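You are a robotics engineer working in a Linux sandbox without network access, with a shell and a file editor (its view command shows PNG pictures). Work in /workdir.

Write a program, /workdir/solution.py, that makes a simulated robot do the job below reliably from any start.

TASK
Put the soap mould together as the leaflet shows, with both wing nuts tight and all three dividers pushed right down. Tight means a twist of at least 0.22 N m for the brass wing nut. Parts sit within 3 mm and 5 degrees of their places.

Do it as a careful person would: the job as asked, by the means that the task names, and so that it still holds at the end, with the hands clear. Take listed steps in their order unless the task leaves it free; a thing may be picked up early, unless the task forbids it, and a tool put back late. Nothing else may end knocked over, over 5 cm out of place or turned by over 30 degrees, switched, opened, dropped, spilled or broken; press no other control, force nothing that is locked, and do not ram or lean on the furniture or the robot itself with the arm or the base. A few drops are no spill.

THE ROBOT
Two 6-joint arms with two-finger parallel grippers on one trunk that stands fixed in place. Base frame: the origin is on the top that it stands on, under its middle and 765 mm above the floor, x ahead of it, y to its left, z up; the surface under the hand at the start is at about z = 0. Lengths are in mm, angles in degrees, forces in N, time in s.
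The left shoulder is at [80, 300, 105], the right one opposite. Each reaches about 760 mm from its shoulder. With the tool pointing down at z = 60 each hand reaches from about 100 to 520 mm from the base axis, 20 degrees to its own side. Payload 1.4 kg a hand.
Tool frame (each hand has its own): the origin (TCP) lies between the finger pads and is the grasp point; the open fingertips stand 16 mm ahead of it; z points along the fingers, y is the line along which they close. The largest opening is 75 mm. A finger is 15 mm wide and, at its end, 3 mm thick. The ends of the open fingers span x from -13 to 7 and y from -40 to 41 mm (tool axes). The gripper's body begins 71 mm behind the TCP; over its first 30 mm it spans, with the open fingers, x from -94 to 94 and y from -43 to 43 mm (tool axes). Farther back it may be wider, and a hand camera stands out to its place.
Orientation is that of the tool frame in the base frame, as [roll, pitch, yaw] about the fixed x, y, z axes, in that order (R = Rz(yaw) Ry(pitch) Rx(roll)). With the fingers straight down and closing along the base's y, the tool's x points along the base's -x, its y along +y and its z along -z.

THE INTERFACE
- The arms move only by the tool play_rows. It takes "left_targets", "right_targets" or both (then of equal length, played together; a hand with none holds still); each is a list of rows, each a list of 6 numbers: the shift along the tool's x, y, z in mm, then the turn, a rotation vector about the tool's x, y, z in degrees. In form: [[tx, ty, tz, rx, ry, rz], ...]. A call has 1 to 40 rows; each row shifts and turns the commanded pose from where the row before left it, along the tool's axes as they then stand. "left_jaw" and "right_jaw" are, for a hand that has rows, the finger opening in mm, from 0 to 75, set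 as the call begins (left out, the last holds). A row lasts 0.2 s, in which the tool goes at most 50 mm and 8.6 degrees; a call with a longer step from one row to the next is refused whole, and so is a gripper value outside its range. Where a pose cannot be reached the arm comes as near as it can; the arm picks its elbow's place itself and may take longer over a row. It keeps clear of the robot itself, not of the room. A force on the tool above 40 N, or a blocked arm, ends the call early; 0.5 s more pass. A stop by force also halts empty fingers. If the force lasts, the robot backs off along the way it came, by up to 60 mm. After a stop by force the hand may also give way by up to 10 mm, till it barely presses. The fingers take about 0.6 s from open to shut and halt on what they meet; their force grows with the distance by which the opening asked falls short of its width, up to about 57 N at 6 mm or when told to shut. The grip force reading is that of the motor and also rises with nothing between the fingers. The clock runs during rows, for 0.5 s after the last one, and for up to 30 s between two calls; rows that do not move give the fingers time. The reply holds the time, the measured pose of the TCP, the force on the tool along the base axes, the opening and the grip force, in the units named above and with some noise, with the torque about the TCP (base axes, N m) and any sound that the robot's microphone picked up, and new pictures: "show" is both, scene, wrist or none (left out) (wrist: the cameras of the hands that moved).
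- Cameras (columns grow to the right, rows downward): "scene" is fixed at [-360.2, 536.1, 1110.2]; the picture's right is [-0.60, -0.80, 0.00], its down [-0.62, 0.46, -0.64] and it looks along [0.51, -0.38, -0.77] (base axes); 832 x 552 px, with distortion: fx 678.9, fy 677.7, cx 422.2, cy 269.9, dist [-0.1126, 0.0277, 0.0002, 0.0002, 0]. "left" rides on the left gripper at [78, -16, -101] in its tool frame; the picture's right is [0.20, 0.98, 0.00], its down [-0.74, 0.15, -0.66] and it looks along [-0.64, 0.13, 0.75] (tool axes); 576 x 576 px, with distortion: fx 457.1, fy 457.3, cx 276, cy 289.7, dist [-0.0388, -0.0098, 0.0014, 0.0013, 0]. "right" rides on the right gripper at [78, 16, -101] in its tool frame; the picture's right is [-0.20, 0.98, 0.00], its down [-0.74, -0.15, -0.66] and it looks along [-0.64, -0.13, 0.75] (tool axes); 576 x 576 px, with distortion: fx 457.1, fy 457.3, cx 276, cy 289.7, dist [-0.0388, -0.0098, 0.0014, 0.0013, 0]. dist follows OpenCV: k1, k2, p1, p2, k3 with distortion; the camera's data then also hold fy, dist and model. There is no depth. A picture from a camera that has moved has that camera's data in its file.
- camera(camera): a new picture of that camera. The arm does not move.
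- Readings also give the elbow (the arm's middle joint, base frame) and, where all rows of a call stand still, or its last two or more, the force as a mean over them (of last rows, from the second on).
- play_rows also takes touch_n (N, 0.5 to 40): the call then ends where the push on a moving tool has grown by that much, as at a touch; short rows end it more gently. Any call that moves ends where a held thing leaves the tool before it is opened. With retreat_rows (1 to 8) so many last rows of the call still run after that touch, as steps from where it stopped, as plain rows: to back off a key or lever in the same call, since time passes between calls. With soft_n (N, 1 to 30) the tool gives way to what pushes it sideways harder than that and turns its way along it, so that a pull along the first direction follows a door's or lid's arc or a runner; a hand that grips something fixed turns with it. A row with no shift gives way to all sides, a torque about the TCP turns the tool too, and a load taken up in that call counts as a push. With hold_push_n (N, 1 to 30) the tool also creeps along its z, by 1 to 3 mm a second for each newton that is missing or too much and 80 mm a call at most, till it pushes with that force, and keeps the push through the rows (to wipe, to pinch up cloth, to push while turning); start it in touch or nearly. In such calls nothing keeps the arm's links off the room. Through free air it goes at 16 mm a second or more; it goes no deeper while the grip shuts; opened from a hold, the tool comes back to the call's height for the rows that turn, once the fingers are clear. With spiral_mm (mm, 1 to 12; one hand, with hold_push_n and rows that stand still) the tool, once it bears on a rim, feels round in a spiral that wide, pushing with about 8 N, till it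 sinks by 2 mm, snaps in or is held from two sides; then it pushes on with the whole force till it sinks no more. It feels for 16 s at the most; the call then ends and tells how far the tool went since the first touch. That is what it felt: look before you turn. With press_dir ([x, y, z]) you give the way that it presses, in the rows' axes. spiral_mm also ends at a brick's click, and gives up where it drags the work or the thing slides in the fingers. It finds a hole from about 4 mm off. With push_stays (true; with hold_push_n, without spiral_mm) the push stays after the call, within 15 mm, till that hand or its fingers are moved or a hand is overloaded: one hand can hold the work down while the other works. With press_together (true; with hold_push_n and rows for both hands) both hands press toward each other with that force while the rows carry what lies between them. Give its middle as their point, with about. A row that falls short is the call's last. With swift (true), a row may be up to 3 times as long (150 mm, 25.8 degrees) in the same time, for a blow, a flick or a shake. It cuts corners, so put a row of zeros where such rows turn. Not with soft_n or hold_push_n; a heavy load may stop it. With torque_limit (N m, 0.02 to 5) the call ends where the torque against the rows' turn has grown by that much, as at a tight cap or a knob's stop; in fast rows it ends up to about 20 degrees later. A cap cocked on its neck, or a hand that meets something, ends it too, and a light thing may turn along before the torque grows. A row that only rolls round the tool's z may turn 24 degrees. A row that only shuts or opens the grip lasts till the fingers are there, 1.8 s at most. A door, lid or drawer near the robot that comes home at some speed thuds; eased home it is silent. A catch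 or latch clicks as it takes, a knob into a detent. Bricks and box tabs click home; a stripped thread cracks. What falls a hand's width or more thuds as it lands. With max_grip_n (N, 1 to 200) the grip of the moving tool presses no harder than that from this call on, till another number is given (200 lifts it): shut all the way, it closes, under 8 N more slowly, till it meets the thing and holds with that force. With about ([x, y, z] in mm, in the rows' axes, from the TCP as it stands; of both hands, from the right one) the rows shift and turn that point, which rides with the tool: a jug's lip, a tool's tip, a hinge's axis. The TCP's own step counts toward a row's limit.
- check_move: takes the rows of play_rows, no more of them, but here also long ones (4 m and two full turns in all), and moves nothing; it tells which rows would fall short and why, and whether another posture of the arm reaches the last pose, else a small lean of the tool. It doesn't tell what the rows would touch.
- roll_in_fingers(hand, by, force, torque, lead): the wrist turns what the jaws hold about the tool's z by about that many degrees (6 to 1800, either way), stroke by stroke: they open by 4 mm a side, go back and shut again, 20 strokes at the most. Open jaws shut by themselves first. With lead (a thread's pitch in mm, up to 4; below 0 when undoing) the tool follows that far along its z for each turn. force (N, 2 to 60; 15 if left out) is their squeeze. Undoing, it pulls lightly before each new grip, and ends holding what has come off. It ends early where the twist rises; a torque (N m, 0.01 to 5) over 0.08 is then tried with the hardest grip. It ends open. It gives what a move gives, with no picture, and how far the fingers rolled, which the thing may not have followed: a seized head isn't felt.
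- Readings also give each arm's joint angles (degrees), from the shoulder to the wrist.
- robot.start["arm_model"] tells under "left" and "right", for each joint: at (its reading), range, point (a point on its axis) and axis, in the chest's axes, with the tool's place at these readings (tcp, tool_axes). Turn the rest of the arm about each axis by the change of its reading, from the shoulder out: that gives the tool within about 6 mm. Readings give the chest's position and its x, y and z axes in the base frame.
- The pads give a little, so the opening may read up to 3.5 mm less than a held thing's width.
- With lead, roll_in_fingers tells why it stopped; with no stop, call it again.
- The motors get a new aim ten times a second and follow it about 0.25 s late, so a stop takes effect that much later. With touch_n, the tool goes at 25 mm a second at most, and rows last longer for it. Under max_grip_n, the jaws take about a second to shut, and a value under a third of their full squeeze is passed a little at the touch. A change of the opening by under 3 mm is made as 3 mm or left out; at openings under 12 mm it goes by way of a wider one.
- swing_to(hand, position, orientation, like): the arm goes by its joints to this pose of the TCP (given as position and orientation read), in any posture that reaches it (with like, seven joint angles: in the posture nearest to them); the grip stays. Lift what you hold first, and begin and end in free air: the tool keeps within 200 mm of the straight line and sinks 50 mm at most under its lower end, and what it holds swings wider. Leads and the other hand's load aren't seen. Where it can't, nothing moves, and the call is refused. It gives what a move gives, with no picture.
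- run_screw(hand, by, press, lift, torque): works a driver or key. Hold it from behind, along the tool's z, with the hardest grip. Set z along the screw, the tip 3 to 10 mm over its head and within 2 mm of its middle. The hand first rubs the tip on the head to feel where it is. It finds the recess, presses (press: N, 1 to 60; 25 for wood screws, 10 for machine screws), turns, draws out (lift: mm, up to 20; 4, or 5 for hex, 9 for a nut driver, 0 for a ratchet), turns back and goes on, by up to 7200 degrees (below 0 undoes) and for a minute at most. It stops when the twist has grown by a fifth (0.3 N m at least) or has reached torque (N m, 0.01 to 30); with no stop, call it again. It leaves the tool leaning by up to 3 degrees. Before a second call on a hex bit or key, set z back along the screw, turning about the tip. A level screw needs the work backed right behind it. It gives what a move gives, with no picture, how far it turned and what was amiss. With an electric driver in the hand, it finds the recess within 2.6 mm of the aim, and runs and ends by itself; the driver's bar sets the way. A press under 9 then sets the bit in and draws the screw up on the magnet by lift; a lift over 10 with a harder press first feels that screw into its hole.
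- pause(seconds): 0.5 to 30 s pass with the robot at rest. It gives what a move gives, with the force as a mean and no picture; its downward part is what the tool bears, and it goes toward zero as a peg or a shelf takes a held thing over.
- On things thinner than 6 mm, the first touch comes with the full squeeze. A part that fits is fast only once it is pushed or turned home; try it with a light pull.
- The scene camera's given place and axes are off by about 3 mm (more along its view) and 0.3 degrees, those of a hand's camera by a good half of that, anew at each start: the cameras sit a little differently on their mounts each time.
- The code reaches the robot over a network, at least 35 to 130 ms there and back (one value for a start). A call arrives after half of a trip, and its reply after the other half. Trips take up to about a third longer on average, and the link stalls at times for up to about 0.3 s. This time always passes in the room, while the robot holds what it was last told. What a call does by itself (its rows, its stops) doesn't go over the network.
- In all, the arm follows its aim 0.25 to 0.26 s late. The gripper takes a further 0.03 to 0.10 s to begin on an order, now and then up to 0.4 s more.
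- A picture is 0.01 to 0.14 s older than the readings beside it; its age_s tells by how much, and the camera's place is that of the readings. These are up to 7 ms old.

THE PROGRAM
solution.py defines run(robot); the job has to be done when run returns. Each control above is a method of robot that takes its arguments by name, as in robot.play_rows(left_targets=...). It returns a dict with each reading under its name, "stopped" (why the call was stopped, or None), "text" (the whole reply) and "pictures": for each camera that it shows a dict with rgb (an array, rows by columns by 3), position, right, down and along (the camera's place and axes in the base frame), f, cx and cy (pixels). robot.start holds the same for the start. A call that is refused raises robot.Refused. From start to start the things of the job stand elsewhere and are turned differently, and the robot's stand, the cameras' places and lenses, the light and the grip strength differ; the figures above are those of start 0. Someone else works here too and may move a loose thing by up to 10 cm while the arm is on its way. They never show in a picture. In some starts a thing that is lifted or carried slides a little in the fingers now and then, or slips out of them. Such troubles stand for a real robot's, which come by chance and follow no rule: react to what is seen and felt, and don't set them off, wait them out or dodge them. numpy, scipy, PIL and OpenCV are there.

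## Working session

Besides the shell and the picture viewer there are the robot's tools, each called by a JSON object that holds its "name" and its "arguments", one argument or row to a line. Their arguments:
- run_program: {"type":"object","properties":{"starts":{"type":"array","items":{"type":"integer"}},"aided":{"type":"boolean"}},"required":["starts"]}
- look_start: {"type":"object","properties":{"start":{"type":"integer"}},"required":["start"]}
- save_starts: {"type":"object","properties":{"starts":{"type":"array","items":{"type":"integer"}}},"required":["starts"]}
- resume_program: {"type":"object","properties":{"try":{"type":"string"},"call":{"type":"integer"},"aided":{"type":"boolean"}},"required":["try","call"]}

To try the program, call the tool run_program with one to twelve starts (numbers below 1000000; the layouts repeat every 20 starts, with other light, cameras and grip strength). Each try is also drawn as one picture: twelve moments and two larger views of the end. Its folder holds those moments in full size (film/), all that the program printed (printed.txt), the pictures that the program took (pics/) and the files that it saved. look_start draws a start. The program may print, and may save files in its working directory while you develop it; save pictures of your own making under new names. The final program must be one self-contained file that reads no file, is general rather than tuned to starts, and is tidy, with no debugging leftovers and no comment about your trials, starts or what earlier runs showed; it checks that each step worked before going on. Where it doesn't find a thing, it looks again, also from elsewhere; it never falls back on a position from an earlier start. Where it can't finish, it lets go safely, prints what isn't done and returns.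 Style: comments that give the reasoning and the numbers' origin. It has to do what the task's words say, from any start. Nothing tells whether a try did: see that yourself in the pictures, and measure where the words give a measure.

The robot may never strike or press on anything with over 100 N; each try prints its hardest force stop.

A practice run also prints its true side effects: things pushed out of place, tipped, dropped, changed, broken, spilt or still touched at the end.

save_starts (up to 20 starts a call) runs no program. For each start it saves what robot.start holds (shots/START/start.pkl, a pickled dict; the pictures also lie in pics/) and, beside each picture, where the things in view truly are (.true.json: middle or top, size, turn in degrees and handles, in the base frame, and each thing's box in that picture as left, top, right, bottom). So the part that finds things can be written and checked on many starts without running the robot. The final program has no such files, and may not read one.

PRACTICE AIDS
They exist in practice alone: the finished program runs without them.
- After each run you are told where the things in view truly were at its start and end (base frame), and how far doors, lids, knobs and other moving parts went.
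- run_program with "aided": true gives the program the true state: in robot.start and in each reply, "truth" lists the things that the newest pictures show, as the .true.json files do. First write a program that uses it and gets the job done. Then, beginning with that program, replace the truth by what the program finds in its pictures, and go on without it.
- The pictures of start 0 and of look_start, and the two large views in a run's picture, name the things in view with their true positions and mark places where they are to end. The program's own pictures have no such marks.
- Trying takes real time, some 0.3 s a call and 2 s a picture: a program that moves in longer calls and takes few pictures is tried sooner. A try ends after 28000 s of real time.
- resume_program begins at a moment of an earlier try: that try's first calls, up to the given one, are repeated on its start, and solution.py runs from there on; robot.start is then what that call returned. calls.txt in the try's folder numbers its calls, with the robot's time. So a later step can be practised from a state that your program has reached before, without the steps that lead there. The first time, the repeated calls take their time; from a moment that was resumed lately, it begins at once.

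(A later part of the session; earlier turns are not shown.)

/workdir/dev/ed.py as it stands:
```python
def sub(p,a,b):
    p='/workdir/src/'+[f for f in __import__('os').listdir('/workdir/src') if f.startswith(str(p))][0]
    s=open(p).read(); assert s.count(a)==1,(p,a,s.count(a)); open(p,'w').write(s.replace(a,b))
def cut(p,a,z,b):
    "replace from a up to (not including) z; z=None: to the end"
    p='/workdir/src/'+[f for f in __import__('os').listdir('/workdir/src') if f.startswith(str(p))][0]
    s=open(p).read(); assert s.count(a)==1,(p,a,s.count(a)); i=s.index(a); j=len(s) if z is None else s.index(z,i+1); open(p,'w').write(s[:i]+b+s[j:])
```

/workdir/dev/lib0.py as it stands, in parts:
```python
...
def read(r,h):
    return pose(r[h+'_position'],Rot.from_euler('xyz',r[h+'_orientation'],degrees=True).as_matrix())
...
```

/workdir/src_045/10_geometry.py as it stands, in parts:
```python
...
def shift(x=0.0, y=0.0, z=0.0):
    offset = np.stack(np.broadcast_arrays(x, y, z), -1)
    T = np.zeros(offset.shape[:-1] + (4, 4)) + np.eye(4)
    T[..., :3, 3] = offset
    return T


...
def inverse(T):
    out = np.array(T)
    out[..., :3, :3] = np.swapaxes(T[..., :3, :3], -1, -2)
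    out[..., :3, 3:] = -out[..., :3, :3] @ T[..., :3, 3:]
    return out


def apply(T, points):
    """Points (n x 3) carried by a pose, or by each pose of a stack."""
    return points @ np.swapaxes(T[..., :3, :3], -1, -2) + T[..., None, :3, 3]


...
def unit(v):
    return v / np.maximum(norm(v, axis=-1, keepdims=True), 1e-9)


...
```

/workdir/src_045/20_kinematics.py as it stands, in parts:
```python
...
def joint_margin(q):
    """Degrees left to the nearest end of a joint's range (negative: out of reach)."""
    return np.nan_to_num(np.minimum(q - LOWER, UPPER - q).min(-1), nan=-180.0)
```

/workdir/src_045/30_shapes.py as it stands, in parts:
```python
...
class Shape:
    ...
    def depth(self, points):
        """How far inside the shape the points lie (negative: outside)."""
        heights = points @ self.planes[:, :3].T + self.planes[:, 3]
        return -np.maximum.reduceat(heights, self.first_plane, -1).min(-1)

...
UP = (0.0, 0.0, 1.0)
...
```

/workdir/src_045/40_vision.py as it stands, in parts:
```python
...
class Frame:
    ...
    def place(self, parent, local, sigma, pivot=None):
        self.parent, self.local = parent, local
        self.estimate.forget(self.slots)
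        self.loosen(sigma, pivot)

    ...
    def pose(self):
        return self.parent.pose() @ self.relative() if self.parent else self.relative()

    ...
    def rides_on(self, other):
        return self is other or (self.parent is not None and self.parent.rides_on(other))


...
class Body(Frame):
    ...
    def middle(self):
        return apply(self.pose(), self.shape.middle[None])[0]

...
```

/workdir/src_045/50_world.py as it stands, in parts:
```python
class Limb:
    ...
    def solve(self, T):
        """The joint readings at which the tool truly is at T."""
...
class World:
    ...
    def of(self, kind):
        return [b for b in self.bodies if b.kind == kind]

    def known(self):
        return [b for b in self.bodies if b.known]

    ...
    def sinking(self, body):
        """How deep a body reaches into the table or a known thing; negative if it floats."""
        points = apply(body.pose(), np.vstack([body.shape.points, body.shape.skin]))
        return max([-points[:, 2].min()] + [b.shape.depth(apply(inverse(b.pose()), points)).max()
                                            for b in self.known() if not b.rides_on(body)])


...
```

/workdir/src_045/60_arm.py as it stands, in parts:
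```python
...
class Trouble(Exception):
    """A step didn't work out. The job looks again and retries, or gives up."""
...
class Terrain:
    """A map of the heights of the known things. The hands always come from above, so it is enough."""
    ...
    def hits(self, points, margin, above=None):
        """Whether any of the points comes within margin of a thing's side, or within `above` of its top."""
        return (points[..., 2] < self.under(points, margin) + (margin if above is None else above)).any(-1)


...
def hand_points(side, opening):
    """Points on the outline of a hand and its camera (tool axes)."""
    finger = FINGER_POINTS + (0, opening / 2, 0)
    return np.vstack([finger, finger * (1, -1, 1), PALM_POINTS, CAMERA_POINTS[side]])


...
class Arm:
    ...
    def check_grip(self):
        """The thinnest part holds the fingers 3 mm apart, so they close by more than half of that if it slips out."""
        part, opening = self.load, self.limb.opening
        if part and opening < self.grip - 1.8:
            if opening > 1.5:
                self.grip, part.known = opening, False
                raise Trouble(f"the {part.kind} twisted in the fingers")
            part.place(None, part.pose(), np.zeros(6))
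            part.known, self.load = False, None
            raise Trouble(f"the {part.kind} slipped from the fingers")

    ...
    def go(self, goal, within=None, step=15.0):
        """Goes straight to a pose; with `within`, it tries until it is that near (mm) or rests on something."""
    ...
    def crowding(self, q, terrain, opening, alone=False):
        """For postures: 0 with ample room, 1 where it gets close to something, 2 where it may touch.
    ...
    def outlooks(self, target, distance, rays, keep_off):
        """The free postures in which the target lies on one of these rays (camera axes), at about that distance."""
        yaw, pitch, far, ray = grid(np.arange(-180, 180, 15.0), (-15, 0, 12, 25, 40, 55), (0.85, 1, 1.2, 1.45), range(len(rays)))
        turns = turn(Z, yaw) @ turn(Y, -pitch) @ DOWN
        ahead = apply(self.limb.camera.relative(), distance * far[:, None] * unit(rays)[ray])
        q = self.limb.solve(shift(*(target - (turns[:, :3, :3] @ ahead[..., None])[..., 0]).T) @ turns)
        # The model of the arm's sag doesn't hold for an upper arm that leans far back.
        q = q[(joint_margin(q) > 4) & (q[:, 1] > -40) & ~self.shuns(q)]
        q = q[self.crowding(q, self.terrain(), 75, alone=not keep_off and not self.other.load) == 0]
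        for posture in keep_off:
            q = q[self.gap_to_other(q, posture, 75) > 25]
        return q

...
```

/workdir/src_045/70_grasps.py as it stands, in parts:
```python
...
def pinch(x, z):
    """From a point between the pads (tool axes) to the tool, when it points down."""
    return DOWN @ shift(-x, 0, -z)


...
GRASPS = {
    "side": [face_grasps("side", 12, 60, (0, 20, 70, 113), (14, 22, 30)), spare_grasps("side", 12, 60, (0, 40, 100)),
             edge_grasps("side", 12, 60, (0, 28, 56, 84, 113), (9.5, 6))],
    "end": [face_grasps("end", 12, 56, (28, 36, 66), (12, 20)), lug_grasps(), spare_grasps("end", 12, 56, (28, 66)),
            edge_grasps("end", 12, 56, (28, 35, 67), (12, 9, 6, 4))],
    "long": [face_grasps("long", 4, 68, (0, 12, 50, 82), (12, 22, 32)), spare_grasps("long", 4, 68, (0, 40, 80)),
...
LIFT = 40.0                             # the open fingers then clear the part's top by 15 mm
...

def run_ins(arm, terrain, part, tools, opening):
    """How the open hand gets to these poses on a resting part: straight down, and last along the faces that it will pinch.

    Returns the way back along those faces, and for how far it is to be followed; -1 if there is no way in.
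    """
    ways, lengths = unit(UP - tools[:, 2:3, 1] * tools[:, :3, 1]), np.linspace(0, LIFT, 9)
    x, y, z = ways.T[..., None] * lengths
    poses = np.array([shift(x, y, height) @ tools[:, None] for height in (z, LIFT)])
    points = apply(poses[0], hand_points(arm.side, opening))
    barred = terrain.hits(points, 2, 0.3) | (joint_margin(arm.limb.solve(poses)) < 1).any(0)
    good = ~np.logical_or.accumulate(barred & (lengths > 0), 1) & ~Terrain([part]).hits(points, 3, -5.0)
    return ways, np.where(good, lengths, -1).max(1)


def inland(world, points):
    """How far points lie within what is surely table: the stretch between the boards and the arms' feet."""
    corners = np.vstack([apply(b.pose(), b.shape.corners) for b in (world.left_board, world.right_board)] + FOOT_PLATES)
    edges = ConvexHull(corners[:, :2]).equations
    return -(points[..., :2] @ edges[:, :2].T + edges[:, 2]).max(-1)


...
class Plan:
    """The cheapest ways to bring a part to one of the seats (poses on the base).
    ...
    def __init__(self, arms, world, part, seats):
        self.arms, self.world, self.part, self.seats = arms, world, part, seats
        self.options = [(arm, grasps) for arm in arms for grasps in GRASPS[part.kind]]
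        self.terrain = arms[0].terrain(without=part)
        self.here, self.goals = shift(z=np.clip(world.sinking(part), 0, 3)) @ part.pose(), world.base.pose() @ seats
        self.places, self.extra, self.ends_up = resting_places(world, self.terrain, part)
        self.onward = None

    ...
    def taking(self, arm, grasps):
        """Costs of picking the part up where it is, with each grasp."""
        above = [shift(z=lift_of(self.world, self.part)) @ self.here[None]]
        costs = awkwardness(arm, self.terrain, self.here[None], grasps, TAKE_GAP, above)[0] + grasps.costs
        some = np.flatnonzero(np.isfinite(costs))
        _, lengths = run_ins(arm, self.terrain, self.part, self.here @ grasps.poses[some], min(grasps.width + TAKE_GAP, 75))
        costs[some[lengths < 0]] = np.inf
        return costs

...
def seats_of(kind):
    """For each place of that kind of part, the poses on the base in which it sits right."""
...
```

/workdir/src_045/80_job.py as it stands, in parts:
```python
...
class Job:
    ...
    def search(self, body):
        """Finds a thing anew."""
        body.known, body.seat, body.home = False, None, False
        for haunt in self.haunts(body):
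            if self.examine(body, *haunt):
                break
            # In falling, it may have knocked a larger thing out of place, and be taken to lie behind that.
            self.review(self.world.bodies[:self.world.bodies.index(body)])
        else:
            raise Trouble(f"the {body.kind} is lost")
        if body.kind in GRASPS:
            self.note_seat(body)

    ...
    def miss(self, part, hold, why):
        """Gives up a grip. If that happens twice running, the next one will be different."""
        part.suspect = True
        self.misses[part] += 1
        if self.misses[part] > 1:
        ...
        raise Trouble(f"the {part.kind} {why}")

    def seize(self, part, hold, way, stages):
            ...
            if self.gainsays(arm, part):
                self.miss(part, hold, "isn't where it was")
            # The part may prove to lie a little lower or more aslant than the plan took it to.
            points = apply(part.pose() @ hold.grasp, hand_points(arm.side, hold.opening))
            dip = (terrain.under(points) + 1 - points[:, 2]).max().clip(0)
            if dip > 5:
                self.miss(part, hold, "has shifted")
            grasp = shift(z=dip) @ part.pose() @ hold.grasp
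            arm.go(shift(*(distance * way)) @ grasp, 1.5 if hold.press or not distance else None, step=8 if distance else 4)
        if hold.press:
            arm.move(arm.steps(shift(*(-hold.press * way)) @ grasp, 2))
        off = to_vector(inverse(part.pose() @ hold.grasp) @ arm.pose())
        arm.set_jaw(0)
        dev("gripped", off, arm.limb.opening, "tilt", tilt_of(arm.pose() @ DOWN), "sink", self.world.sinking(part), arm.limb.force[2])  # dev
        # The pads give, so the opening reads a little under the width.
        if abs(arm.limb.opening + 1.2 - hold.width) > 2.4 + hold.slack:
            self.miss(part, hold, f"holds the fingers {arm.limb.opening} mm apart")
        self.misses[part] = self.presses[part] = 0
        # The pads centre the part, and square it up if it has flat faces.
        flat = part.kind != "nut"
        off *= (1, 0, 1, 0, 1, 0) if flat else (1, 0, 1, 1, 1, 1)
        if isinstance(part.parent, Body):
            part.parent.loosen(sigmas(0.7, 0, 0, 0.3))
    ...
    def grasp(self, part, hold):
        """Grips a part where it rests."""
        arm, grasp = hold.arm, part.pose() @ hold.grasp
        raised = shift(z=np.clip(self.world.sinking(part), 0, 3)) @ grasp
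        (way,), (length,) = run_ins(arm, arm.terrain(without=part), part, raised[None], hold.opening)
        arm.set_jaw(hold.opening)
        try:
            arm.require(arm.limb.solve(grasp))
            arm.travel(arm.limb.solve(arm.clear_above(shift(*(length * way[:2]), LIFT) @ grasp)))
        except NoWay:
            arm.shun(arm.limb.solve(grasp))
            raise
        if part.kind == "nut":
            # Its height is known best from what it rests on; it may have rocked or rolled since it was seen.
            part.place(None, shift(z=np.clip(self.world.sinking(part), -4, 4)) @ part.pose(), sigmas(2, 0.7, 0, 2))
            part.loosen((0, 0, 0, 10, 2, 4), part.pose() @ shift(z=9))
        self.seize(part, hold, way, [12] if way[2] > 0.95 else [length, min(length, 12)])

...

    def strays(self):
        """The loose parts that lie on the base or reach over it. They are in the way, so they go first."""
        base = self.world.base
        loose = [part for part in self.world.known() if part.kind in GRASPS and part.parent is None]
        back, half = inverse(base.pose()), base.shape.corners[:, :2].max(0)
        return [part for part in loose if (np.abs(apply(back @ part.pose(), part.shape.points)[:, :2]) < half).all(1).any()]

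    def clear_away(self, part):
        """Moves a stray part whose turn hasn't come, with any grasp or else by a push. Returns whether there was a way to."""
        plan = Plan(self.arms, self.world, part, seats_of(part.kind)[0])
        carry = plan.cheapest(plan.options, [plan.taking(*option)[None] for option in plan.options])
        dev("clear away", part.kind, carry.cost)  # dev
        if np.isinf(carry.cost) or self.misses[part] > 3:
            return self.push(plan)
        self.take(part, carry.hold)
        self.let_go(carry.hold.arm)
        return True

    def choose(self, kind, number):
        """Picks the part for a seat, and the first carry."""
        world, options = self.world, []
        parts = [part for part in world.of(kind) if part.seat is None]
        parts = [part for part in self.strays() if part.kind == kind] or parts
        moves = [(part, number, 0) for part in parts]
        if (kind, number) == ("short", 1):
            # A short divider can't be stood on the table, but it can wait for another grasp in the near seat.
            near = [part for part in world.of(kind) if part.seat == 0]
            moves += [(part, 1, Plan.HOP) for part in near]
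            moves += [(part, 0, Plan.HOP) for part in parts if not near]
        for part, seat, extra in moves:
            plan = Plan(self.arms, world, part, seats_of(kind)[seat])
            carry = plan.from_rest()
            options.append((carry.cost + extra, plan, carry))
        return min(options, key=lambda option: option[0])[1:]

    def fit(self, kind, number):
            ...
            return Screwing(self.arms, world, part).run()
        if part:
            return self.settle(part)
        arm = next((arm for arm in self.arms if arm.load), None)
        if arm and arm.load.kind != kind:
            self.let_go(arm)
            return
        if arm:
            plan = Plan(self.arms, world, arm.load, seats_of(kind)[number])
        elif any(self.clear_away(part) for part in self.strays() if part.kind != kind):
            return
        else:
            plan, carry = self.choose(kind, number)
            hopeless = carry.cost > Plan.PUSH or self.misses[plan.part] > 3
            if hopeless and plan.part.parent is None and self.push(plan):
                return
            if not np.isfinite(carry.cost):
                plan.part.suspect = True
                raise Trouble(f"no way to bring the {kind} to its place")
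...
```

```bash
cd /workdir && cat src/30_shapes.py | sed -n 1,125p; cat dev/ed.py
```

```text
# ----------------------------------------------------------------------------
# Shapes, as unions of convex pieces. The sizes are measured on the parts by
# fitting their edges in close pictures. Each part's frame has z = 0 at its
# foot, x along its length and y across it.
# ----------------------------------------------------------------------------

def box(xs, ys, zs):
    return np.array(list(itertools.product(xs, ys, zs)), float)


def both(half, middle=0.0):
    return middle - half, middle + half


def circle(x, y, z, radius, count=20):
    a = np.linspace(0, 2 * np.pi, count + 1)
    return np.c_[x + radius * np.cos(a), y + radius * np.sin(a), z + 0 * a]


def rod(x, y, radius, zs, count=20):
    return np.vstack([circle(x, y, z, radius, count)[:-1] for z in zs])


def comb(length, thickness, height, slots, width, span):
    """A plate with slots of that width, which reach over span in z."""
    ys = both(thickness / 2)
    xs = [-length / 2] + [x for s in slots for x in both(width / 2, s)] + [length / 2]
    spine = (0, span[0]) if span[0] > 0 else (span[1], height)
    return [box(both(length / 2), ys, spine)] + [box(xs[i:i + 2], ys, span) for i in range(0, len(xs), 2)]


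def hull_edges(hull):
    """(from, to, normal, normal) for the edges of a convex hull, without its faces' diagonals."""
    for i, neighbours in enumerate(hull.neighbors):
        for j in neighbours[neighbours > i]:
            m, n = hull.equations[[i, j], :3]
            if m @ n < 0.9999:
                a, b = np.intersect1d(hull.simplices[i], hull.simplices[j])
                yield hull.points[a], hull.points[b], m, n


COLOURS = ("wood", "felt", "blue", "white", "brass")


class Shape:
    """Convex pieces, with points along the edges that a picture can show.

    marks are lines that lie on a face, like the rim of a hole: (points, normal).
    """

    def __init__(self, pieces, marks=(), step=3.0, colour="wood"):
        self.pieces = pieces
        self.corners = np.vstack(pieces)
        self.middle = (self.corners.min(0) + self.corners.max(0)) / 2
        self.radius = norm(self.corners - self.middle, axis=1).max()
        hulls = [ConvexHull(p) for p in pieces]
        faces = [np.unique(h.equations.round(5), axis=0) for h in hulls]
        self.planes = np.vstack(faces)
        self.first_plane = np.cumsum([0] + [len(f) for f in faces[:-1]])
        edges = [e for h in hulls for e in hull_edges(h)]
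        edges += [(a, b, n, n) for line, n in marks for a, b in zip(line, line[1:])]
        a, b, m, n = np.array(edges, float).transpose(1, 0, 2)
        counts = np.ceil(norm(b - a, axis=1) / step).astype(int)
        edge = np.repeat(np.arange(len(a)), counts)
        along = np.concatenate([(np.arange(c) + 0.5) / c for c in counts])
        points = a[edge] + along[:, None] * (b - a)[edge]
        m, n = m[edge], n[edge]
        # An edge is real where an odd number of the four quarters round it is
        # solid; with an even number it is a seam in a face, or buried.
        solid = sum(self.depth(points + 0.03 * d) > 0 for d in (m - n, n - m, m + n))
        cosine = (m * n).sum(1)
        keep = (solid % 2 == 0) | (cosine > 0.9999)
        self.points, self.edge = points[keep], edge[keep]
        self.tangents = unit(b - a)[self.edge]
        self.normals = np.stack([m, n], 1)[keep]
        # Facets under 35 degrees apart stand for a round surface.
        self.rounded = ((cosine > 0.82) & (cosine < 0.9999))[keep]
        self.spacing = (norm(b - a, axis=1) / counts)[self.edge]
        self.skin = self.scatter(hulls, 400 if self.radius > 150 else 160)
        self.colours = np.full(len(self.skin), COLOURS.index(colour))

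    def scatter(self, hulls, count):
        """Points strewn evenly over the surface, at which a picture should have the shape's colour."""
        random = np.random.default_rng(0)
        triangles = np.concatenate([h.points[h.simplices] for h in hulls])
        normals = np.concatenate([h.equations[:, :3] for h in hulls])
        areas = norm(np.cross(triangles[:, 1] - triangles[:, 0], triangles[:, 2] - triangles[:, 0]), axis=1)
        i = random.choice(len(areas), 4 * count, p=areas / areas.sum())
        points = np.einsum("nj,njk->nk", random.dirichlet((1, 1, 1), len(i)), triangles[i])
        return points[self.depth(points + 0.1 * normals[i]) < 0][:count]

    def depth(self, points):
        """How far inside the shape the points lie (negative: outside)."""
        heights = points @ self.planes[:, :3].T + self.planes[:, 3]
        return -np.maximum.reduceat(heights, self.first_plane, -1).min(-1)

    def hides(self, eye, points, slack=0.25):
        """Which points the shape hides from the eye; slack spares those on its surface."""
        slope = (points - eye) @ self.planes[:, :3].T
        slope[slope == 0] = 1e-9
        t = -(self.planes[:, :3] @ eye + self.planes[:, 3] + slack) / slope
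        enter = np.maximum.reduceat(np.where(slope < 0, t, 0), self.first_plane, 1)
        leave = np.minimum.reduceat(np.where(slope > 0, t, 1), self.first_plane, 1)
        return (np.maximum(enter, 0) < np.minimum(leave, 1)).any(1)

    def turned_over(self, axis):
        """Half a turn about its middle."""
        return shift(*self.middle) @ turn(axis, 180) @ shift(*-self.middle)

    def facing(self, eye):
        """The edge points that can show from there; round surfaces show only their outline."""
        front = np.einsum("nfk,nk->nf", self.normals, eye - self.points) > 0
        return np.flatnonzero(np.where(self.rounded, front[:, 0] != front[:, 1], front.any(1)))


UP = (0.0, 0.0, 1.0)
BASE_TOP, GROOVE_FLOOR, GROOVE_Y = 20.0, 16.0, 51.2
STUD_X, STUD_TOP = 122.3, 92.0
NOTCH_X, SLOT_X = 99.2, 31.1
WALL_TOP = 76.0                 # of the sides and ends, once in the mould
BOARD_TOP = 8.0
WING_TIP = (22.7, 15.7)         # radius and height of a wing's outermost point
NUT_BITES, PITCH = 7.3, 1.25    # a nut slides down the stud to that far over the lug; the thread is M8
NUT_LYING = 117.0               # the tilt at which a nut rests on its boss and both wings
def sub(p,a,b):
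    p='/workdir/src/'+[f for f in __import__('os').listdir('/workdir/src') if f.startswith(str(p))][0]
    s=open(p).read(); assert s.count(a)==1,(p,a,s.count(a)); open(p,'w').write(s.replace(a,b))
def cut(p,a,z,b):
    "replace from a up to (not including) z; z=None: to the end"
    p='/workdir/src/'+[f for f in __import__('os').listdir('/workdir/src') if f.startswith(str(p))][0]
    s=open(p).read(); assert s.count(a)==1,(p,a,s.count(a)); i=s.index(a); j=len(s) if z is None else s.index(z,i+1); open(p,'w').write(s[:i]+b+s[j:])
```

```bash
cd /workdir && cat src/50_world.py
```

```text
class Limb:
    """Where an arm and its camera truly are, as far as the estimate knows."""

    def __init__(self, estimate, name, start):
        self.estimate, self.name, self.side = estimate, name, 1 if name == "left" else -1
        self.joints = Joints(estimate, self.side)
        self.hand = Frame(estimate, self.joints, sigma=sigmas(0.7, 0.7, 1.0, 1.0))
        self.tool = Frame(estimate, self.hand, sigma=self.UNEXPLAINED)
        self.note(start)
        picture = start["pictures"][name]
        self.lens = Lens(picture)
        self.camera = Frame(estimate, self.tool, inverse(self.read) @ camera_pose(picture), sigmas(1.7, 1.7, 0.25, 0.25))
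        self.q_seen = self.joints.q

    # What the joints' terms leave unexplained; it changes smoothly with the posture.
    UNEXPLAINED = sigmas(0.8, 0.8, 0.25, 0.25)

    def note(self, reply):
        """Takes in the readings of a reply."""
        self.read = shift(*reply[self.name + "_position"])
        self.read[:3, :3] = Rotation.from_euler("xyz", reply[self.name + "_orientation"], degrees=True).as_matrix()
        q = solve_joints(self.side, self.read)
        self.joints.q = q if np.isfinite(q).all() else np.delete(reply[self.name + "_joint angles"], 2)
        self.time, self.opening = reply["time_s"], reply[self.name + "_opening"]
        self.force = np.array(reply.get(self.name + "_mean force", reply[self.name + "_force"]))
        self.torque = np.array(reply[self.name + "_wrist_torque"])

    def age(self):
        """Lets go of the unexplained part, the more the farther the joints went since the last picture."""
        keep = 0.98 * np.exp(-0.5 * (norm(self.joints.q - self.q_seen) / 40) ** 2)
        self.estimate.forget(self.tool.slots, keep)
        self.tool.loosen(self.UNEXPLAINED * np.sqrt(1 - keep ** 2))
        self.q_seen = self.joints.q

    def frames(self, q):
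        """The true frames of the links, and last the tool's, at these readings."""
        stand = self.joints.parent.pose()
        frames = [stand @ F for F in chain(self.side, self.joints.true(np.asarray(q)))]
        return frames[:-1] + [frames[-1] @ self.hand.relative() @ self.tool.relative()]

    def solve(self, T):
        """The joint readings at which the tool truly is at T."""
        wanted = inverse(self.joints.parent.pose()) @ T @ inverse(self.hand.relative() @ self.tool.relative())
        q = true = solve_joints(self.side, wanted)
        for _ in range(3):
            q = true - (self.joints.true(q) - q)
        return q


def robot_outline(limb, other, camera, tool=None, opening=None):
    """The pieces and balls of both arms, in the axes of a camera (limb's own, or the scene's)."""
    back = inverse(camera)
    pieces, balls = [apply(back, p) for p in MAST], []
    for arm in (limb, other):
        mine = arm is limb and tool is not None
        T = back @ (tool if mine else arm.tool.pose())
        pieces += [apply(T, p) for p in hand_pieces(opening if mine else arm.opening)]
        if not mine:
            pieces += [apply(T, p) for p in camera_pieces(arm.side)]
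            centres, radii = arm_balls(arm.frames(arm.joints.q))
            balls += zip(apply(back, centres), radii)
    return pieces, balls


class World:
    """The robot and the things of the job, kept up to date from pictures."""

    ENOUGH = 8.0        # weight of edges in view, about three long ones, below which a body isn't judged
    FITS = 0.38         # share of matching edges: between a right fit's and a wrong one's

    def __init__(self, start):
        self.estimate = e = Estimate()
        self.limbs = {name: Limb(e, name, start) for name in ("left", "right")}
        # The brief's 3 mm and 0.3 degrees.
        self.overview = Frame(e, None, camera_pose(start["pictures"]["scene"]), sigmas(3, 4, 0.3, 0.3))
        self.bodies = [Body(e, kind) for kind in ("base", "left board", "right board", "leaflet", "side", "side",
                                                  "end", "end", "long", "short", "short", "nut", "nut")]
        self.base, self.left_board, self.right_board, self.leaflet = self.bodies[:4]
        for board, racks in ((self.left_board, LEFT_RACKS), (self.right_board, RIGHT_RACKS)):
            for kind, places in racks.items():
                for part, (x, y) in zip(self.of(kind), places):
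                    part.place(board, shift(x, y, BOARD_TOP), (3, 0.3, 0.1, 0.7, 0.1, 0.3))
        self.find_mounts(start)

    def find_mounts(self, start):
        """The hand cameras sit a little differently each time; the fingers' outlines tell how."""
        fingers = Body(self.estimate, "nut")
        for name, limb in self.limbs.items():
            fingers.shape = Shape(hand_pieces(limb.opening)[:10], step=1.5)
            fingers.place(limb.tool, shift(), sigmas(0.2, 0.2, 0.05, 0.05))
            view = View(start["pictures"][name], limb.camera)
            view.block([])
            fit = Fit(self.estimate, view, [fingers], [fingers])
            fit.search([fingers])
            fit.polish()
            fit.commit()

    def of(self, kind):
        return [b for b in self.bodies if b.kind == kind]

    def known(self):
        return [b for b in self.bodies if b.known]

    def view(self, name, picture, scale=1.0):
        """A picture made ready for fitting, with the robot itself masked out."""
        limb = self.limbs.get(name)
        view = View(picture, limb.camera if limb else self.overview, scale)
        if limb:
            other = self.limbs["right" if name == "left" else "left"]
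            view.block(*robot_outline(limb, other, view.camera.pose(), limb.tool.pose(), limb.opening))
        else:
            view.block(*robot_outline(*self.limbs.values(), view.camera.pose()))
        return view

    def see(self, view, watch=()):
        """Corrects the estimate by a picture, and returns the verdict on each body.

        The watched bodies are searched for one by one. A body that doesn't fit has no say.
        """
        for limb in self.limbs.values():
            limb.age()
        for body in self.known():
            body.loosen(sigmas(0.1, 0.05, 0.015, 0.03))     # so that no fit is ever final
        bodies = [b for b in self.known() if b is not self.leaflet or view.camera is self.overview]
        for healing in (False, True):
            fit = Fit(self.estimate, view, bodies, self.known())
            fit.search(bodies)
            fit.search(bodies, 600)
            for body in watch:
                fit.search([b for b in bodies if b.rides_on(body)], 1200)
            fit.polish()
            verdict = fit.verdict()
            # What stands free and fits badly in plain view may have been nudged: doubt it, and fit again.
            # Not so a nut, which may have rolled or dropped a step as well.
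            nudged = [b for b, (shown, share) in verdict.items()
                      if b.parent is None and b.kind != "nut" and shown > 4 * self.ENOUGH and share < self.FITS + 0.1]
            if healing or not nudged or view.camera is self.overview:
                break
            fit.undo()
            for body in nudged:
                body.loosen(sigmas(4, 0.3, 0.1, 1.5))
            # If several seem to have moved at once, it is likelier the hand that is off.
            view.camera.parent.loosen(sigmas(5, 5, 1.3, 1.3) * (len(nudged) > 1))
            watch = list(watch) + nudged
        for body, (shown, share) in verdict.items():
            if shown > self.ENOUGH * (1 if body in watch else 3):
                # What stands on a body bears witness for it.
                weights, shares = np.transpose([v for b, v in verdict.items() if b.rides_on(body)])
                body.suspect = max(share, np.average(shares, weights=weights) - 0.1) < self.FITS - 0.05
        # A glimpse of a vaguely known body matches too easily to be believed.
        fit.bodies = [b for b, (shown, share) in verdict.items()
                      if share >= self.FITS and shown > (3 if b.doubt() < 2 or b in watch else 4 * self.ENOUGH)]
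        if sum(verdict[b][0] for b in fit.bodies) < self.ENOUGH:
            fit.undo()
            return {b: (shown, min(share, CHANCE)) for b, (shown, share) in verdict.items()}
        fit.move(0)
        fit.polish((SHARP,) * 3)
        fit.commit()
        return verdict

    def sinking(self, body):
        """How deep a body reaches into the table or a known thing; negative if it floats."""
        points = apply(body.pose(), np.vstack([body.shape.points, body.shape.skin]))
        return max([-points[:, 2].min()] + [b.shape.depth(apply(inverse(b.pose()), points)).max()
                                            for b in self.known() if not b.rides_on(body)])


class Still:
    """A camera as it stood when it took a picture."""

    def __init__(self, camera):
        self.stood = camera.pose()

    def pose(self):
        return self.stood

    def motion(self):
        return np.zeros((6, Estimate.SIZE))


class Hunt:
    """Finds a body, with what rides on it, whose pose isn't known.

    In one picture, wood grain and parallel edges can pass for a part; in two from different sides they don't.
    """

    def __init__(self, world, body):
        self.world, self.body = world, body
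        self.group = [b for b in world.bodies if b.rides_on(body)]
        self.others = [b for b in world.known() if b not in self.group]
        self.views, self.poses = [], []

    def guess(self, view, turns, places, spacing, count):
        """The most promising distinct poses among all turns (poses) shifted to all places (n x 3).

        For speed, the outline and the colours of each turn are moved about as they are.
        """
        camera, middle, scores = view.camera.pose(), places.mean(0), []
        moves = ((places - middle) @ camera[:3, :3]).astype(np.float32)[:, None]
        for T in turns:
            self.body.place(None, shift(*middle) @ T, np.zeros(6))
            c = Contour(view, camera, self.group, self.group, anywhere=True)
            i = np.arange(len(c.points))[::len(c.points) // 110 + 1]
            points = c.points[i].astype(np.float32) + moves
            pixels = view.project(points)
            found = view.shows(pixels, points[..., 2]) * (agreement(*view.match(pixels, c.bins[i]), 2.0) - CHANCE)
            skin, colours = (a[::len(a) // 110 + 1] for a in skin_in_sight(camera, self.group, self.group))
            scores.append(found @ c.weights[i] / max(c.weights[i].sum(), 1e-9)
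                          + 0.7 * view.colour_match(skin.astype(np.float32) + moves, colours).mean(1))
        order = np.argsort(-np.ravel(scores))[:3000]
        poses, chosen = shift(*places[order % len(places)].T) @ turns[order // len(places)], []
        corners = self.body.shape.corners[::5]
        while len(poses) and len(chosen) < count:
            chosen.append(poses[0])
            poses = poses[norm(apply(poses, corners) - apply(poses[0], corners), axis=-1).max(1) > spacing]
        return chosen

    def fit(self, view):
        """Fits the body alone to a picture. Returns a score, the weight of edges in view, and whether it fits."""
        estimate, body, screens = self.world.estimate, self.body, self.group + self.others
        own = np.zeros_like(estimate.spread)
        own[body.slots, body.slots] = estimate.spread[body.slots, body.slots]
        fit = Fit(estimate, view, self.group, screens, own)
        fit.search(self.group, 300)
        fit.polish()
        estimate.spread[body.slots, body.slots] = fit.spread()[body.slots, body.slots]
        body.loosen(sigmas(1.2, 1.2, 0.5, 0.5))     # by that much the cameras of two pictures may disagree
        shown, share = np.transpose(list(fit.verdict().values()))
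        shown, share = shown.sum(), shown @ share / max(shown.sum(), 1e-9)
        match = view.colour_match(*skin_in_sight(view.camera.pose(), self.group, screens))
        colour = match.sum() / max(np.count_nonzero(match), 1)
        return (shown * (share - World.FITS + 0.7 * colour) - 0.25 * fit.z @ fit.z, shown,
                share > World.FITS + 0.05 and colour > -0.2)

    def choose(self, view, poses, sigma, pivot=None):
        """Leaves the body at that pose which, fitted to one picture, does best. Returns whether it fits."""
        results = []
        for T in poses:
            self.body.place(None, T, sigma, pivot)
            results.append((*self.fit(view), self.body.pose()))
        _, shown, fits, T = max(results, key=lambda result: result[0])
        self.body.place(None, T, sigma, pivot)
        return fits and shown > World.ENOUGH

    def brass_spots(self, view):
        """Middles of the brass patches that no known nut explains, taken to lie 15 mm up."""
        camera, height = view.camera.pose(), 15.0
        mask = ((view.classes()[COLOURS.index("brass")] > 0) & np.isinf(view.blocked)).astype(np.uint8)
        for body in self.others:
            points = apply(inverse(camera) @ body.pose(), body.shape.corners)
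            if body.kind == "nut" and points[:, 2].min() > 20:
                outline = cv2.convexHull(view.project(points).astype(np.int32))
                cv2.fillConvexPoly(mask, outline, 0)
                cv2.polylines(mask, [outline], True, 0, 7)
        # Glints split a patch, so pieces within about 10 mm are joined.
        pixel = (camera[2, 3] - height) / view.focal[0] * 1.2
        size = int(10 / pixel) | 1
        count, labels = cv2.connectedComponents(cv2.dilate(mask, np.ones((size, size), np.uint8)))
        found = []
        for k in range(1, count):
            v, u = np.nonzero(mask * (labels == k))
            ray = camera[:3, :3] @ np.r_[((u.mean(), v.mean()) - view.centre) / view.focal, 1]
            depth = (height - camera[2, 3]) / min(ray[2], -1e-3)
            found.append((len(u) * (depth / view.focal[0]) ** 2, camera[:3, 3] + depth * ray))
        # A nut shows 200 to 700 mm^2, of which glints and shade may take most.
        return [place for area, place in found if 40 < area < 1600 and -50 < place[0] < 560 and abs(place[1]) < 620]

    def resting_guesses(self, view, near):
        """Poses in which the body may rest: a nut at the brass patches, all else as far off as it can have got."""
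        shape, nut = self.body.shape, self.body.kind == "nut"
        centres, offsets = [near], np.arange(-120, 121, 6.0)
        if nut:
            spots = sorted(self.brass_spots(view), key=lambda spot: norm(spot - near))
            centres, offsets = spots[:1] + centres * bool(not spots or norm(spots[0] - near) > 12), offsets[14:27] / 2.4
        ground = Terrain(self.others)
        ground.widened[0] = cv2.medianBlur(ground.heights.clip(0, 255).astype(np.uint8), 31)
        x, y = grid(offsets, offsets)
        poses = []
        for centre, tilts in itertools.product(centres, RESTS.get(self.body.kind, [[0]])):
            yaw, tilt = grid(np.arange(0, 360, min(8 / shape.radius / RAD, 15)), tilts)
            turns = turn(Z, yaw) @ turn(X, tilt) @ shift(*-shape.middle)
            turns = shift(z=-apply(turns, shape.corners)[..., 2].min(1)) @ turns
            places = np.c_[centre[0] + x, centre[1] + y, 0 * x][np.hypot(x, y) < 1.1 * offsets[-1]]
            places[:, 2] = ground.under(places)
            poses += self.guess(view, turns, places, 6 if nut else 12, 6)
        return poses

    def seated_guesses(self, near):
        """Poses in those free seats of the mould that are near."""
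        kind, base = self.body.kind, self.world.base
        taken = [b.seat for b in self.others if b.kind == kind]
        seats = seats_of(kind) if kind in RESTS and base.known else []
        poses = [T for number, turns in enumerate(seats) if number not in taken for T in base.pose() @ turns[:9]]
        return [T for T in poses if norm(T[:2, 3] - near[:2]) < 40]

    def frozen(self, name, picture, scale):
        """A view in which the edges of known things don't count, with those edges and how well each shows."""
        view = self.world.view(name, picture, scale)
        view.camera = Still(view.camera)
        c = Contour(view, view.camera.pose(), self.others, self.others)
        if self.body.kind != "nut":
            for pixel in c.pixels:
                cv2.circle(view.blocked, tuple(map(int, pixel + 0.5)), 2, 0.0, -1)
        return view, c.points, c.weights * (agreement(*view.match(c.pixels, c.bins), 1.5) - World.FITS)

    def add(self, name, picture, near):
        """Takes in one more picture and leaves the body at the likeliest pose.

        Returns how many more pictures bear that pose out than speak against it.
        """
        body, results = self.body, []
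        # The guesses lie some 3 pixels apart in the coarse picture.
        coarse = self.frozen(name, picture, 1.0 if name == "scene" else 0.6 if body.kind == "nut" else 0.36)[0]
        self.views.insert(0, self.frozen(name, picture, 1.0 if name == "scene" else 0.75))
        angle = min(4 / body.shape.radius / RAD, 9)
        for T in self.poses + self.seated_guesses(near) + self.resting_guesses(coarse, near):
            body.place(None, T, sigmas(3, 4, 1.5 * angle, angle) if body.kind in RESTS else sigmas(6, 0.3, 0.05, 2.5))
            if body.kind in RESTS:
                body.loosen((0, 0, 0, 9, 0, 0), T @ shift(*body.shape.middle))
            self.fit(coarse)
            total, votes = 0.0, 0
            for view, edges, showing in self.views:
                score, shown, fits = self.fit(view)
                # Known edges that it would hide must not show.
                total += score - showing.sum() + showing[Screen(view.camera.pose(), self.group).visible(edges)].sum()
                votes += (shown > World.ENOUGH) * (1 if fits else -1)
            amiss = max(abs(self.world.sinking(body)) - 4, 0)
            results.append((total - amiss, votes * (amiss < 4), body.pose()))
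        results.sort(key=lambda result: -result[0])
        # Turned over, a part differs only by its notches, which the next picture may show better.
        self.poses = [T for _, _, T in results[:5]]
        self.poses += [self.poses[0] @ body.shape.turned_over(axis) for axis in (X, Y) if body.kind in RESTS]
        body.place(None, self.poses[0], sigmas(2, 1.5, angle / 2, angle / 2) if body.kind in RESTS else sigmas(3, 0.3, 0.05, 1))
        dev("  find?", body.kind, near, body.middle(), tilt_of(body.pose()), results[0][1], np.array([r[0] for r in results[:5]]))  # dev
        return int(results[0][1])
```

```bash
cd /workdir && python3 - <<'EOF'
exec(open('dev/ed.py').read())
cut(70,'def run_ins(','def inland(','''def run_ins(arm, terrain, part, grasps, opening):
    """How the open hand gets to these grasps on a resting part: straight down, and last along the faces that it will pinch.

    Returns the way back along those faces, and for how far it is to be followed; -1 if there is no way in.
    """
    here = arm.world.resting_pose(part)
    tools = here @ grasps
    ways, lengths = unit(UP - tools[:, 2:3, 1] * tools[:, :3, 1]), np.linspace(0, LIFT, 9)
    x, y, z = ways.T[..., None] * lengths
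    poses = np.array([shift(x, y, height) @ tools[:, None] for height in (z, LIFT)])
    points = apply(poses[0], hand_points(arm.side, opening))
    barred = terrain.hits(points, 2, 0.3) | (joint_margin(arm.limb.solve(poses)) < 1).any(0)
    # The part itself may overhang the faces, as an end that lies on its lug does.
    barred[~barred] = (part.shape.depth(apply(inverse(here), points[~barred])) > -0.5).any(-1)
    good = ~np.logical_or.accumulate(barred & (lengths > 0), 1) & ~Terrain([part]).hits(points, 3, -5.0)
    return ways, np.where(good, lengths, -1).max(1)


''')
sub(70,'''self.here, self.goals = shift(z=np.clip(world.sinking(part), 0, 3)) @ part.pose(), world.base.pose() @ seats''','''self.here, self.goals = world.resting_pose(part), world.base.pose() @ seats''')
sub(70,'''run_ins(arm, self.terrain, self.part, self.here @ grasps.poses[some], min''','''run_ins(arm, self.terrain, self.part, grasps.poses[some], min''')
sub(80,'''        raised = shift(z=np.clip(self.world.sinking(part), 0, 3)) @ grasp
        (way,), (length,) = run_ins(arm, arm.terrain(without=part), part, raised[None], hold.opening)''','''        (way,), (length,) = run_ins(arm, arm.terrain(without=part), part, hold.grasp[None], hold.opening)''')
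sub(50,'''                                            for b in self.known() if not b.rides_on(body)])
''','''                                            for b in self.known() if not b.rides_on(body)])

    def resting_pose(self, part):
        """A part's pose, raised out of what it seems to sink into by up to the 3 mm that pictures may be off."""
        return shift(z=np.clip(self.sinking(part), 0, 3)) @ part.pose()
''')
sub(80,'''            arm.go(shift(*(distance * way)) @ grasp, 1.5 if hold.press or not distance else None, step=8 if distance else 4)
''','''            try:
                arm.go(shift(*(distance * way)) @ grasp, 1.5 if hold.press or not distance else None, step=8 if distance else 4)
            except Trouble as trouble:
                self.miss(part, hold, f"wasn't reached, for {trouble}")
            if distance and arm.limb.force[2] > 25:     # well over what friction shows
                self.miss(part, hold, "wasn't reached, for the hand landed on something")
''')
cut(80,'    def strays(self):','    def clear_away','''    def strays(self, kind):
        """The loose parts that lie on the base or reach over it. They are in the way, so they go first.

        Returns two lists: at most one of that kind, which can go straight to its seat, and all the others.
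        """
        base = self.world.base
        loose = [part for part in self.world.known() if part.kind in GRASPS and part.parent is None]
        back, half = inverse(base.pose()), base.shape.corners[:, :2].max(0)
        strays = [part for part in loose if (np.abs(apply(back @ part.pose(), part.shape.points)[:, :2]) < half).all(1).any()]
        strays.sort(key=lambda part: -part.middle()[2])     # one may lie on another
        wanted = [part for part in strays if part.kind == kind][-1:]
        return wanted, [part for part in strays if part not in wanted]

''')
sub(80,'''        parts = [part for part in world.of(kind) if part.seat is None]
        parts = [part for part in self.strays() if part.kind == kind] or parts
''','''        parts = self.strays(kind)[0] or [part for part in world.of(kind) if part.seat is None]
''')
sub(80,'''for part in self.strays() if part.kind != kind):''','''for part in self.strays(kind)[1]):''')
sub(80,'''        else:
            raise Trouble(f"the {body.kind} is lost")''','''        else:
            # It may have shed what stood on it, so the next search is for it alone.
            for part in self.world.bodies:
                if part.parent is body and not part.fast:
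                    part.lose()
            raise Trouble(f"the {body.kind} is lost")''')
sub(60,'''            part.place(None, part.pose(), np.zeros(6))
            part.known, self.load = False, None
''','''            part.lose()
            self.load = None
''')
sub(60,'''        q = q[self.crowding(q, self.terrain(), 75, alone=not keep_off and not self.other.load) == 0]
''','''        # A missing plate may stand on anything. It is 60 mm high, and the hand keeps 18 mm away in any case.
        terrain = self.terrain()
        terrain.heights += 45 * any(not body.known and body.kind != "nut" for body in self.world.bodies)
        q = q[self.crowding(q, terrain, 75, alone=not keep_off and not self.other.load) == 0]
''')
EOF
grep -n "class Body" -A32 src/40_vision.py; grep -rn "run_ins\|strays" dev/*.py | head; ls dev | tr '\n' ' '
```

```text
219:class Body(Frame):
220-    """A thing on the table."""
221-
222-    def __init__(self, estimate, kind, shape=None):
223-        super().__init__(estimate)
224-        self.kind, self.shape = kind, shape or SHAPES[kind]
225-        self.known = False      # whether its pose is known well enough to look for its edges
226-        self.suspect = False    # whether a picture showed its place plainly, and it wasn't there
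227-        self.seat = None        # the number of the place in the mould where it stands
228-        self.home = False       # whether it is also pressed or screwed right down there
229-        self.fast = False       # whether a thread or another part holds it on the base
230-
231-    def middle(self):
232-        return apply(self.pose(), self.shape.middle[None])[0]
233-
234-    def doubt(self):
235-        """In mm: how well its place is known if all else were known exactly."""
236-        spread, own = self.estimate.spread, np.zeros(Estimate.SIZE, bool)
237-        own[self.slots] = True
238-        link = spread[own][:, ~own]
239-        left = spread[own][:, own] - link @ np.linalg.solve(spread[~own][:, ~own] + 1e-6 * np.eye((~own).sum()), link.T)
240-        return np.sqrt(np.diag(left)[:3].max().clip(0))
241-
242-
243-class Screen:
244-    """Bodies as things that hide others from a camera."""
245-
246-    def __init__(self, camera, bodies):
247-        poses = [inverse(camera) @ b.pose() for b in bodies]
248-        self.items = [(b.shape, inverse(T), apply(T, b.shape.middle[None])[0]) for b, T in zip(bodies, poses)]
249-
250-    def visible(self, points):
251-        """The numbers of those points (camera axes) that no body hides."""
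dev/final_044.py:1754:def run_ins(arm, terrain, part, tools, opening):
dev/final_044.py:1975:        _, lengths = run_ins(arm, self.terrain, self.part, self.here @ grasps.poses[some], min(grasps.width + TAKE_GAP, 75))
dev/final_044.py:2527:        (way,), (length,) = run_ins(arm, arm.terrain(without=part), part, raised[None], hold.opening)
dev/final_044.py:2769:    def strays(self):
dev/final_044.py:2790:        parts = [part for part in self.strays() if part.kind == kind] or parts
dev/final_044.py:2817:        elif any(self.clear_away(part) for part in self.strays() if part.kind != kind):
dev/t58.py:4:    for part in job.strays():
a1.py a2.py armerr.py armerr2.py build.py bundle.pkl bundle.py c1.py c2.py calls.py cams0.pkl col.py e1.py e2.py e3.py ed.py ends.py env.py fake.py final_037.py final_044.py finger.py hooks.py j1.py lg.sh lib0.py meas.py mj.py mjall.sh mjv.py mont.py nl.sh noscrew.py nutfit.py replay.py shapefit.py showb.py sides.py sim0.py sm.sh st.py t1.py t2.py t20.py t21.py t22.py t23.py t24.py t3.py t30.py t31.py t32.py t33.py t4.py t40.py t41.py t42.py t43.py t44.py t5.py t50.py t51.py t52.py t53.py t54.py t55.py t56.py t57.py t58.py t59.py t6.py t60.py t7.py t8.py t9.py t_scene.py topng.py vis0.py x1.py x2.py x20.py x3.py x30.py x4.py x40.py x41.py x42.py x45.py x5.py 
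```

```bash
cd /workdir && python3 - <<'EOF'
exec(open('dev/ed.py').read())
cut(80,'    def strays(self, kind):','    def clear_away','''    def strays(self):
        """The loose parts that lie on the base or reach over it, the uppermost first. They are in the way."""
        base = self.world.base
        loose = [part for part in self.world.known() if part.kind in GRASPS and part.parent is None]
        loose.sort(key=lambda part: -part.middle()[2])
        back, half = inverse(base.pose()), base.shape.corners[:, :2].max(0)
        return [part for part in loose if (np.abs(apply(back @ part.pose(), part.shape.points)[:, :2]) < half).all(1).any()]

''')
sub(80,'''        parts = self.strays(kind)[0] or [part for part in world.of(kind) if part.seat is None]
''','''        parts = [part for part in world.of(kind) if part.seat is None]
        parts = [part for part in self.strays() if part.kind == kind] or parts
''')
sub(80,'''        if arm:
            plan = Plan(self.arms, world, arm.load, seats_of(kind)[number])
        elif any(self.clear_away(part) for part in self.strays(kind)[1]):''','''        strays = self.strays()
        wanted = [part for part in strays if part.kind == kind][-1:]       # that one can go straight to the seat
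        if arm:
            plan = Plan(self.arms, world, arm.load, seats_of(kind)[number])
        elif any(self.clear_away(part) for part in strays if part not in wanted):''')
sub(80,'''        body.known, body.seat, body.home = False, None, False
        for haunt''','''        body.lose()
        for haunt''')
sub(40,'''    def doubt(self):
        """In mm: how''','''    def lose(self):
        """Gives up all that is known of it, but for where it last was."""
        self.place(None, self.pose(), np.zeros(6))
        self.known, self.seat, self.home = False, None, False

    def doubt(self):
        """In mm: how''')
EOF
grep -n "class Frame" -A60 src/40_vision.py; cat dev/mj.py; cat dev/mjall.sh
```

```text
151:class Frame:
152-    """A pose: that of the parent frame, then a given one, then an estimated correction."""
153-
154-    def __init__(self, estimate, parent=None, local=None, sigma=(0,) * 6):
155-        self.estimate, self.slots = estimate, estimate.allot(6)
156-        self.place(parent, shift() if local is None else local, sigma)
157-
158-    def place(self, parent, local, sigma, pivot=None):
159-        self.parent, self.local = parent, local
160-        self.estimate.forget(self.slots)
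161-        self.loosen(sigma, pivot)
162-
163-    def loosen(self, sigma, pivot=None):
164-        """Adds doubt, given about a frame in the parent (else in the parent's axes, about this origin)."""
165-        A = adjoint(inverse(self.local) @ (shift(*self.local[:3, 3]) if pivot is None else pivot)) * sigma
166-        self.estimate.spread[self.slots, self.slots] += A @ A.T
167-
168-    def relative(self):
169-        return self.local @ to_pose(self.estimate.mean[self.slots])
170-
171-    def pose(self):
172-        return self.parent.pose() @ self.relative() if self.parent else self.relative()
173-
174-    def motion(self):
175-        """6 x SIZE: how this frame moves, in the outer axes, with each entry of the estimate."""
176-        M = self.parent.motion() if self.parent else np.zeros((6, Estimate.SIZE))
177-        M[:, self.slots] += adjoint(self.pose())
178-        return M
179-
180-    def rides_on(self, other):
181-        return self is other or (self.parent is not None and self.parent.rides_on(other))
182-
183-
184-class Joints(Frame):
185-    """An arm's hand, from its joint readings plus each joint's offset, scale error and sag."""
186-
187-    def __init__(self, estimate, side):
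188-        self.estimate, self.side, self.q = estimate, side, None
189-        self.parent = Frame(estimate, sigma=sigmas(3, 3, 0.5, 0.5))
190-        self.slots = estimate.allot(18)
191-        # The brief gives 2 to 6 degrees at the hand; fixed offsets make most of that.
192-        estimate.spread[self.slots, self.slots] = np.diag([2.2 ** 2] * 6 + [0.8 ** 2] * 12)
193-
194-    @staticmethod
195-    def terms(q):
196-        """6 x 18 for each posture: what each entry of the estimate adds to each joint."""
197-        T = np.zeros(q.shape + (18,))
198-        six = np.arange(6)
199-        T[..., six, six] = 1
200-        T[..., six, six + 6] = (q - (30, 10, 90, 80, 90, 0)) / 90
201-        # Each link's weight bends the joints before it, by the sine of its lean.
202-        leans = np.sin((np.cumsum(q[..., 1:4], -1) - (0, 14, 0)) * RAD)
203-        T[..., [1, 1, 2, 1, 2, 3], six + 12] = leans[..., [0, 1, 1, 2, 2, 2]]
204-        return T
205-
206-    def true(self, q):
207-        return q + self.terms(q) @ self.estimate.mean[self.slots]
208-
209-    def relative(self):
210-        return chain(self.side, self.true(self.q))[-1]
211-
# offline bench built from my own shapes: drops and pushes
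import os; os.environ.setdefault('OPENBLAS_NUM_THREADS','1')
exec(open('/workdir/dev/sim0.py').read())
import mujoco
def _q(T): return np.roll(Rotation.from_matrix(T[:3,:3]).as_quat(),1)
class Bench:
    def __init__(s,w,part,opening=10,mu=.5):
        A=[];n=[0]
        def geom(p,extra=''):
            n[0]+=1; A.append('<mesh name="m%d" vertex="%s"/>'%(n[0],' '.join('%.5f'%v for v in p.ravel()/1000))); return '<geom type="mesh" mesh="m%d" %s/>'%(n[0],extra)
        st=''.join(geom(apply(b.pose(),p)) for b in w.bodies if b is not part for p in b.shape.pieces)+''.join(geom(p*(1,1,.4)) for p in FOOT_PLATES)+geom(MAST[0])
        pa=''.join(geom(p,'density="%d"'%(8000 if part.kind=='nut' else 700)) for p in part.shape.pieces)
        fs=''.join('<body mocap="true" pos="0 0 1">%s</body>'%''.join(geom(p*(1,k,1),'friction="1"') for p in FINGER) for k in(-1,1))
        s.m=mujoco.MjModel.from_xml_string('<mujoco><option timestep="0.001" cone="elliptic"/><default><geom friction="%g" solref="0.004 0.7"/></default><asset>%s</asset><worldbody><geom type="plane" size="2 2 .1"/>%s<body><freejoint/>%s</body>%s</worldbody></mujoco>'%(mu,''.join(A),st,pa,fs))
        s.d=mujoco.MjData(s.m); s.opening=opening
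    def put(s,T,v=np.zeros(6)): s.d.qpos[:3]=T[:3,3]/1000; s.d.qpos[3:7]=_q(T); s.d.qvel[:6]=v
    def pose(s):
        T=shift(*s.d.qpos[:3]*1000); T[:3,:3]=Rotation.from_quat(np.roll(s.d.qpos[3:7],-1)).as_matrix(); return T
    def settle(s):
        mujoco.mj_step(s.m,s.d,900)
        for _ in range(8): s.d.qvel[:]*=.3; mujoco.mj_step(s.m,s.d,60)
        return s.pose()
    def hand(s,T,opening=None):
        for i,k in enumerate((-1,1)): s.d.mocap_pos[i]=(T@shift(0,k*(opening or s.opening)/2))[:3,3]/1000; s.d.mocap_quat[i]=_q(T)
    def slide(s,a,b):
        for T in between(a,b,np.linspace(0,1,int(apart(a,b)[0]*3)+2)): s.hand(T); mujoco.mj_step(s.m,s.d,8)
    def push(s,first,way):
        last=shift(*way)@first; s.slide(shift(z=40)@first,first); s.slide(first,last); s.slide(last,shift(z=50)@last); s.hand(shift(z=1000)); return s.settle()
def scene(kind,seed):
    r=np.random.default_rng(seed); w,arms=setup(seed%20,kind)
    for a in arms: a.limb.joints.q=Arm.PARKED
    parts=w.of(kind); order=(1,0) if kind=='short' else range(len(parts)); k=r.integers(len(parts))
    if k: parts[0].place(w.base,seats_of(kind)[order[0]][0],np.zeros(6)); parts[0].seat=order[0]
    part,n=parts[k],order[k]; goals=w.base.pose()@seats_of(kind)[n]; A=part.pose(); B=goals[np.argmin(apart(goals,A)[1])]
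    if kind=='end' and k and r.random()<.7:
        M=shift(130,r.uniform(-60,100))@turn(Z,r.uniform(40,100)); A,B=(A,M) if r.random()<.6 else (M,B)
    T=between(A,B,np.clip(r.uniform(-.15,1.1),0,1))@to_pose(np.r_[r.normal(0,3,3),r.normal(0,8,3)])
    P=apply(T,part.shape.points); t=arms[0].terrain(without=part); T=shift(z=(t.under(P,8)-P[:,2]).max()+r.uniform(8,50))@T
    b=Bench(w,part,mu=r.uniform(.4,.9)); b.put(T,np.r_[r.normal(0,.08,3),r.normal(0,2,3)]); part.place(None,b.settle(),np.zeros(6))
    return w,arms,part,n,b,r
def recover(kind,seed,log):
    w,arms,part,n,b,r=scene(kind,seed); job=Job.__new__(Job); job.world,job.arms=w,arms; job.presses=collections.Counter()
    for other in w.of(kind):
        if other is not part and other.seat is None: other.seat=9
    for _ in range(7):
        m=part.middle(); log.append('(%.0f,%.0f,%.0f t%.0f)'%(*m,tilt_of(part.pose())))
        if job.note_seat(part): return True
        plan,carry=job.choose(kind,n)
        if plan.part is not part: return True
        if carry.cost>Plan.PUSH:
            arm,first,way=plan.push(r,_)
            if arm: part.place(None,b.push(first,way),np.zeros(6)); log.append('push'); continue
        log.append('c%.0f w%.0f'%(carry.cost,carry.hold.width)); return np.isfinite(carry.cost)
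    return False
if __name__=='__main__' and sys.argv[0].endswith('mj.py'):
    kind=sys.argv[1]; seeds=eval(sys.argv[2]); ok=0; t=time.time()
    for s in seeds:
        log=[]; good=recover(kind,s,log); ok+=good; print(s,'ok' if good else 'FAIL',*log,flush=True)
    print('TOTAL',kind,ok,len(seeds),'%.0fs'%(time.time()-t))
cd /workdir
(python3 dev/mj.py side "range(0,50)" > /tmp/mj_side.txt; python3 dev/mj.py long "range(0,40)" > /tmp/mj_long.txt) & python3 dev/mj.py short "range(0,50)" > /tmp/mj_short.txt; wait; grep -hE "FAIL|TOTAL" /tmp/mj_{side,long,short}.txt | cut -c1-140
```

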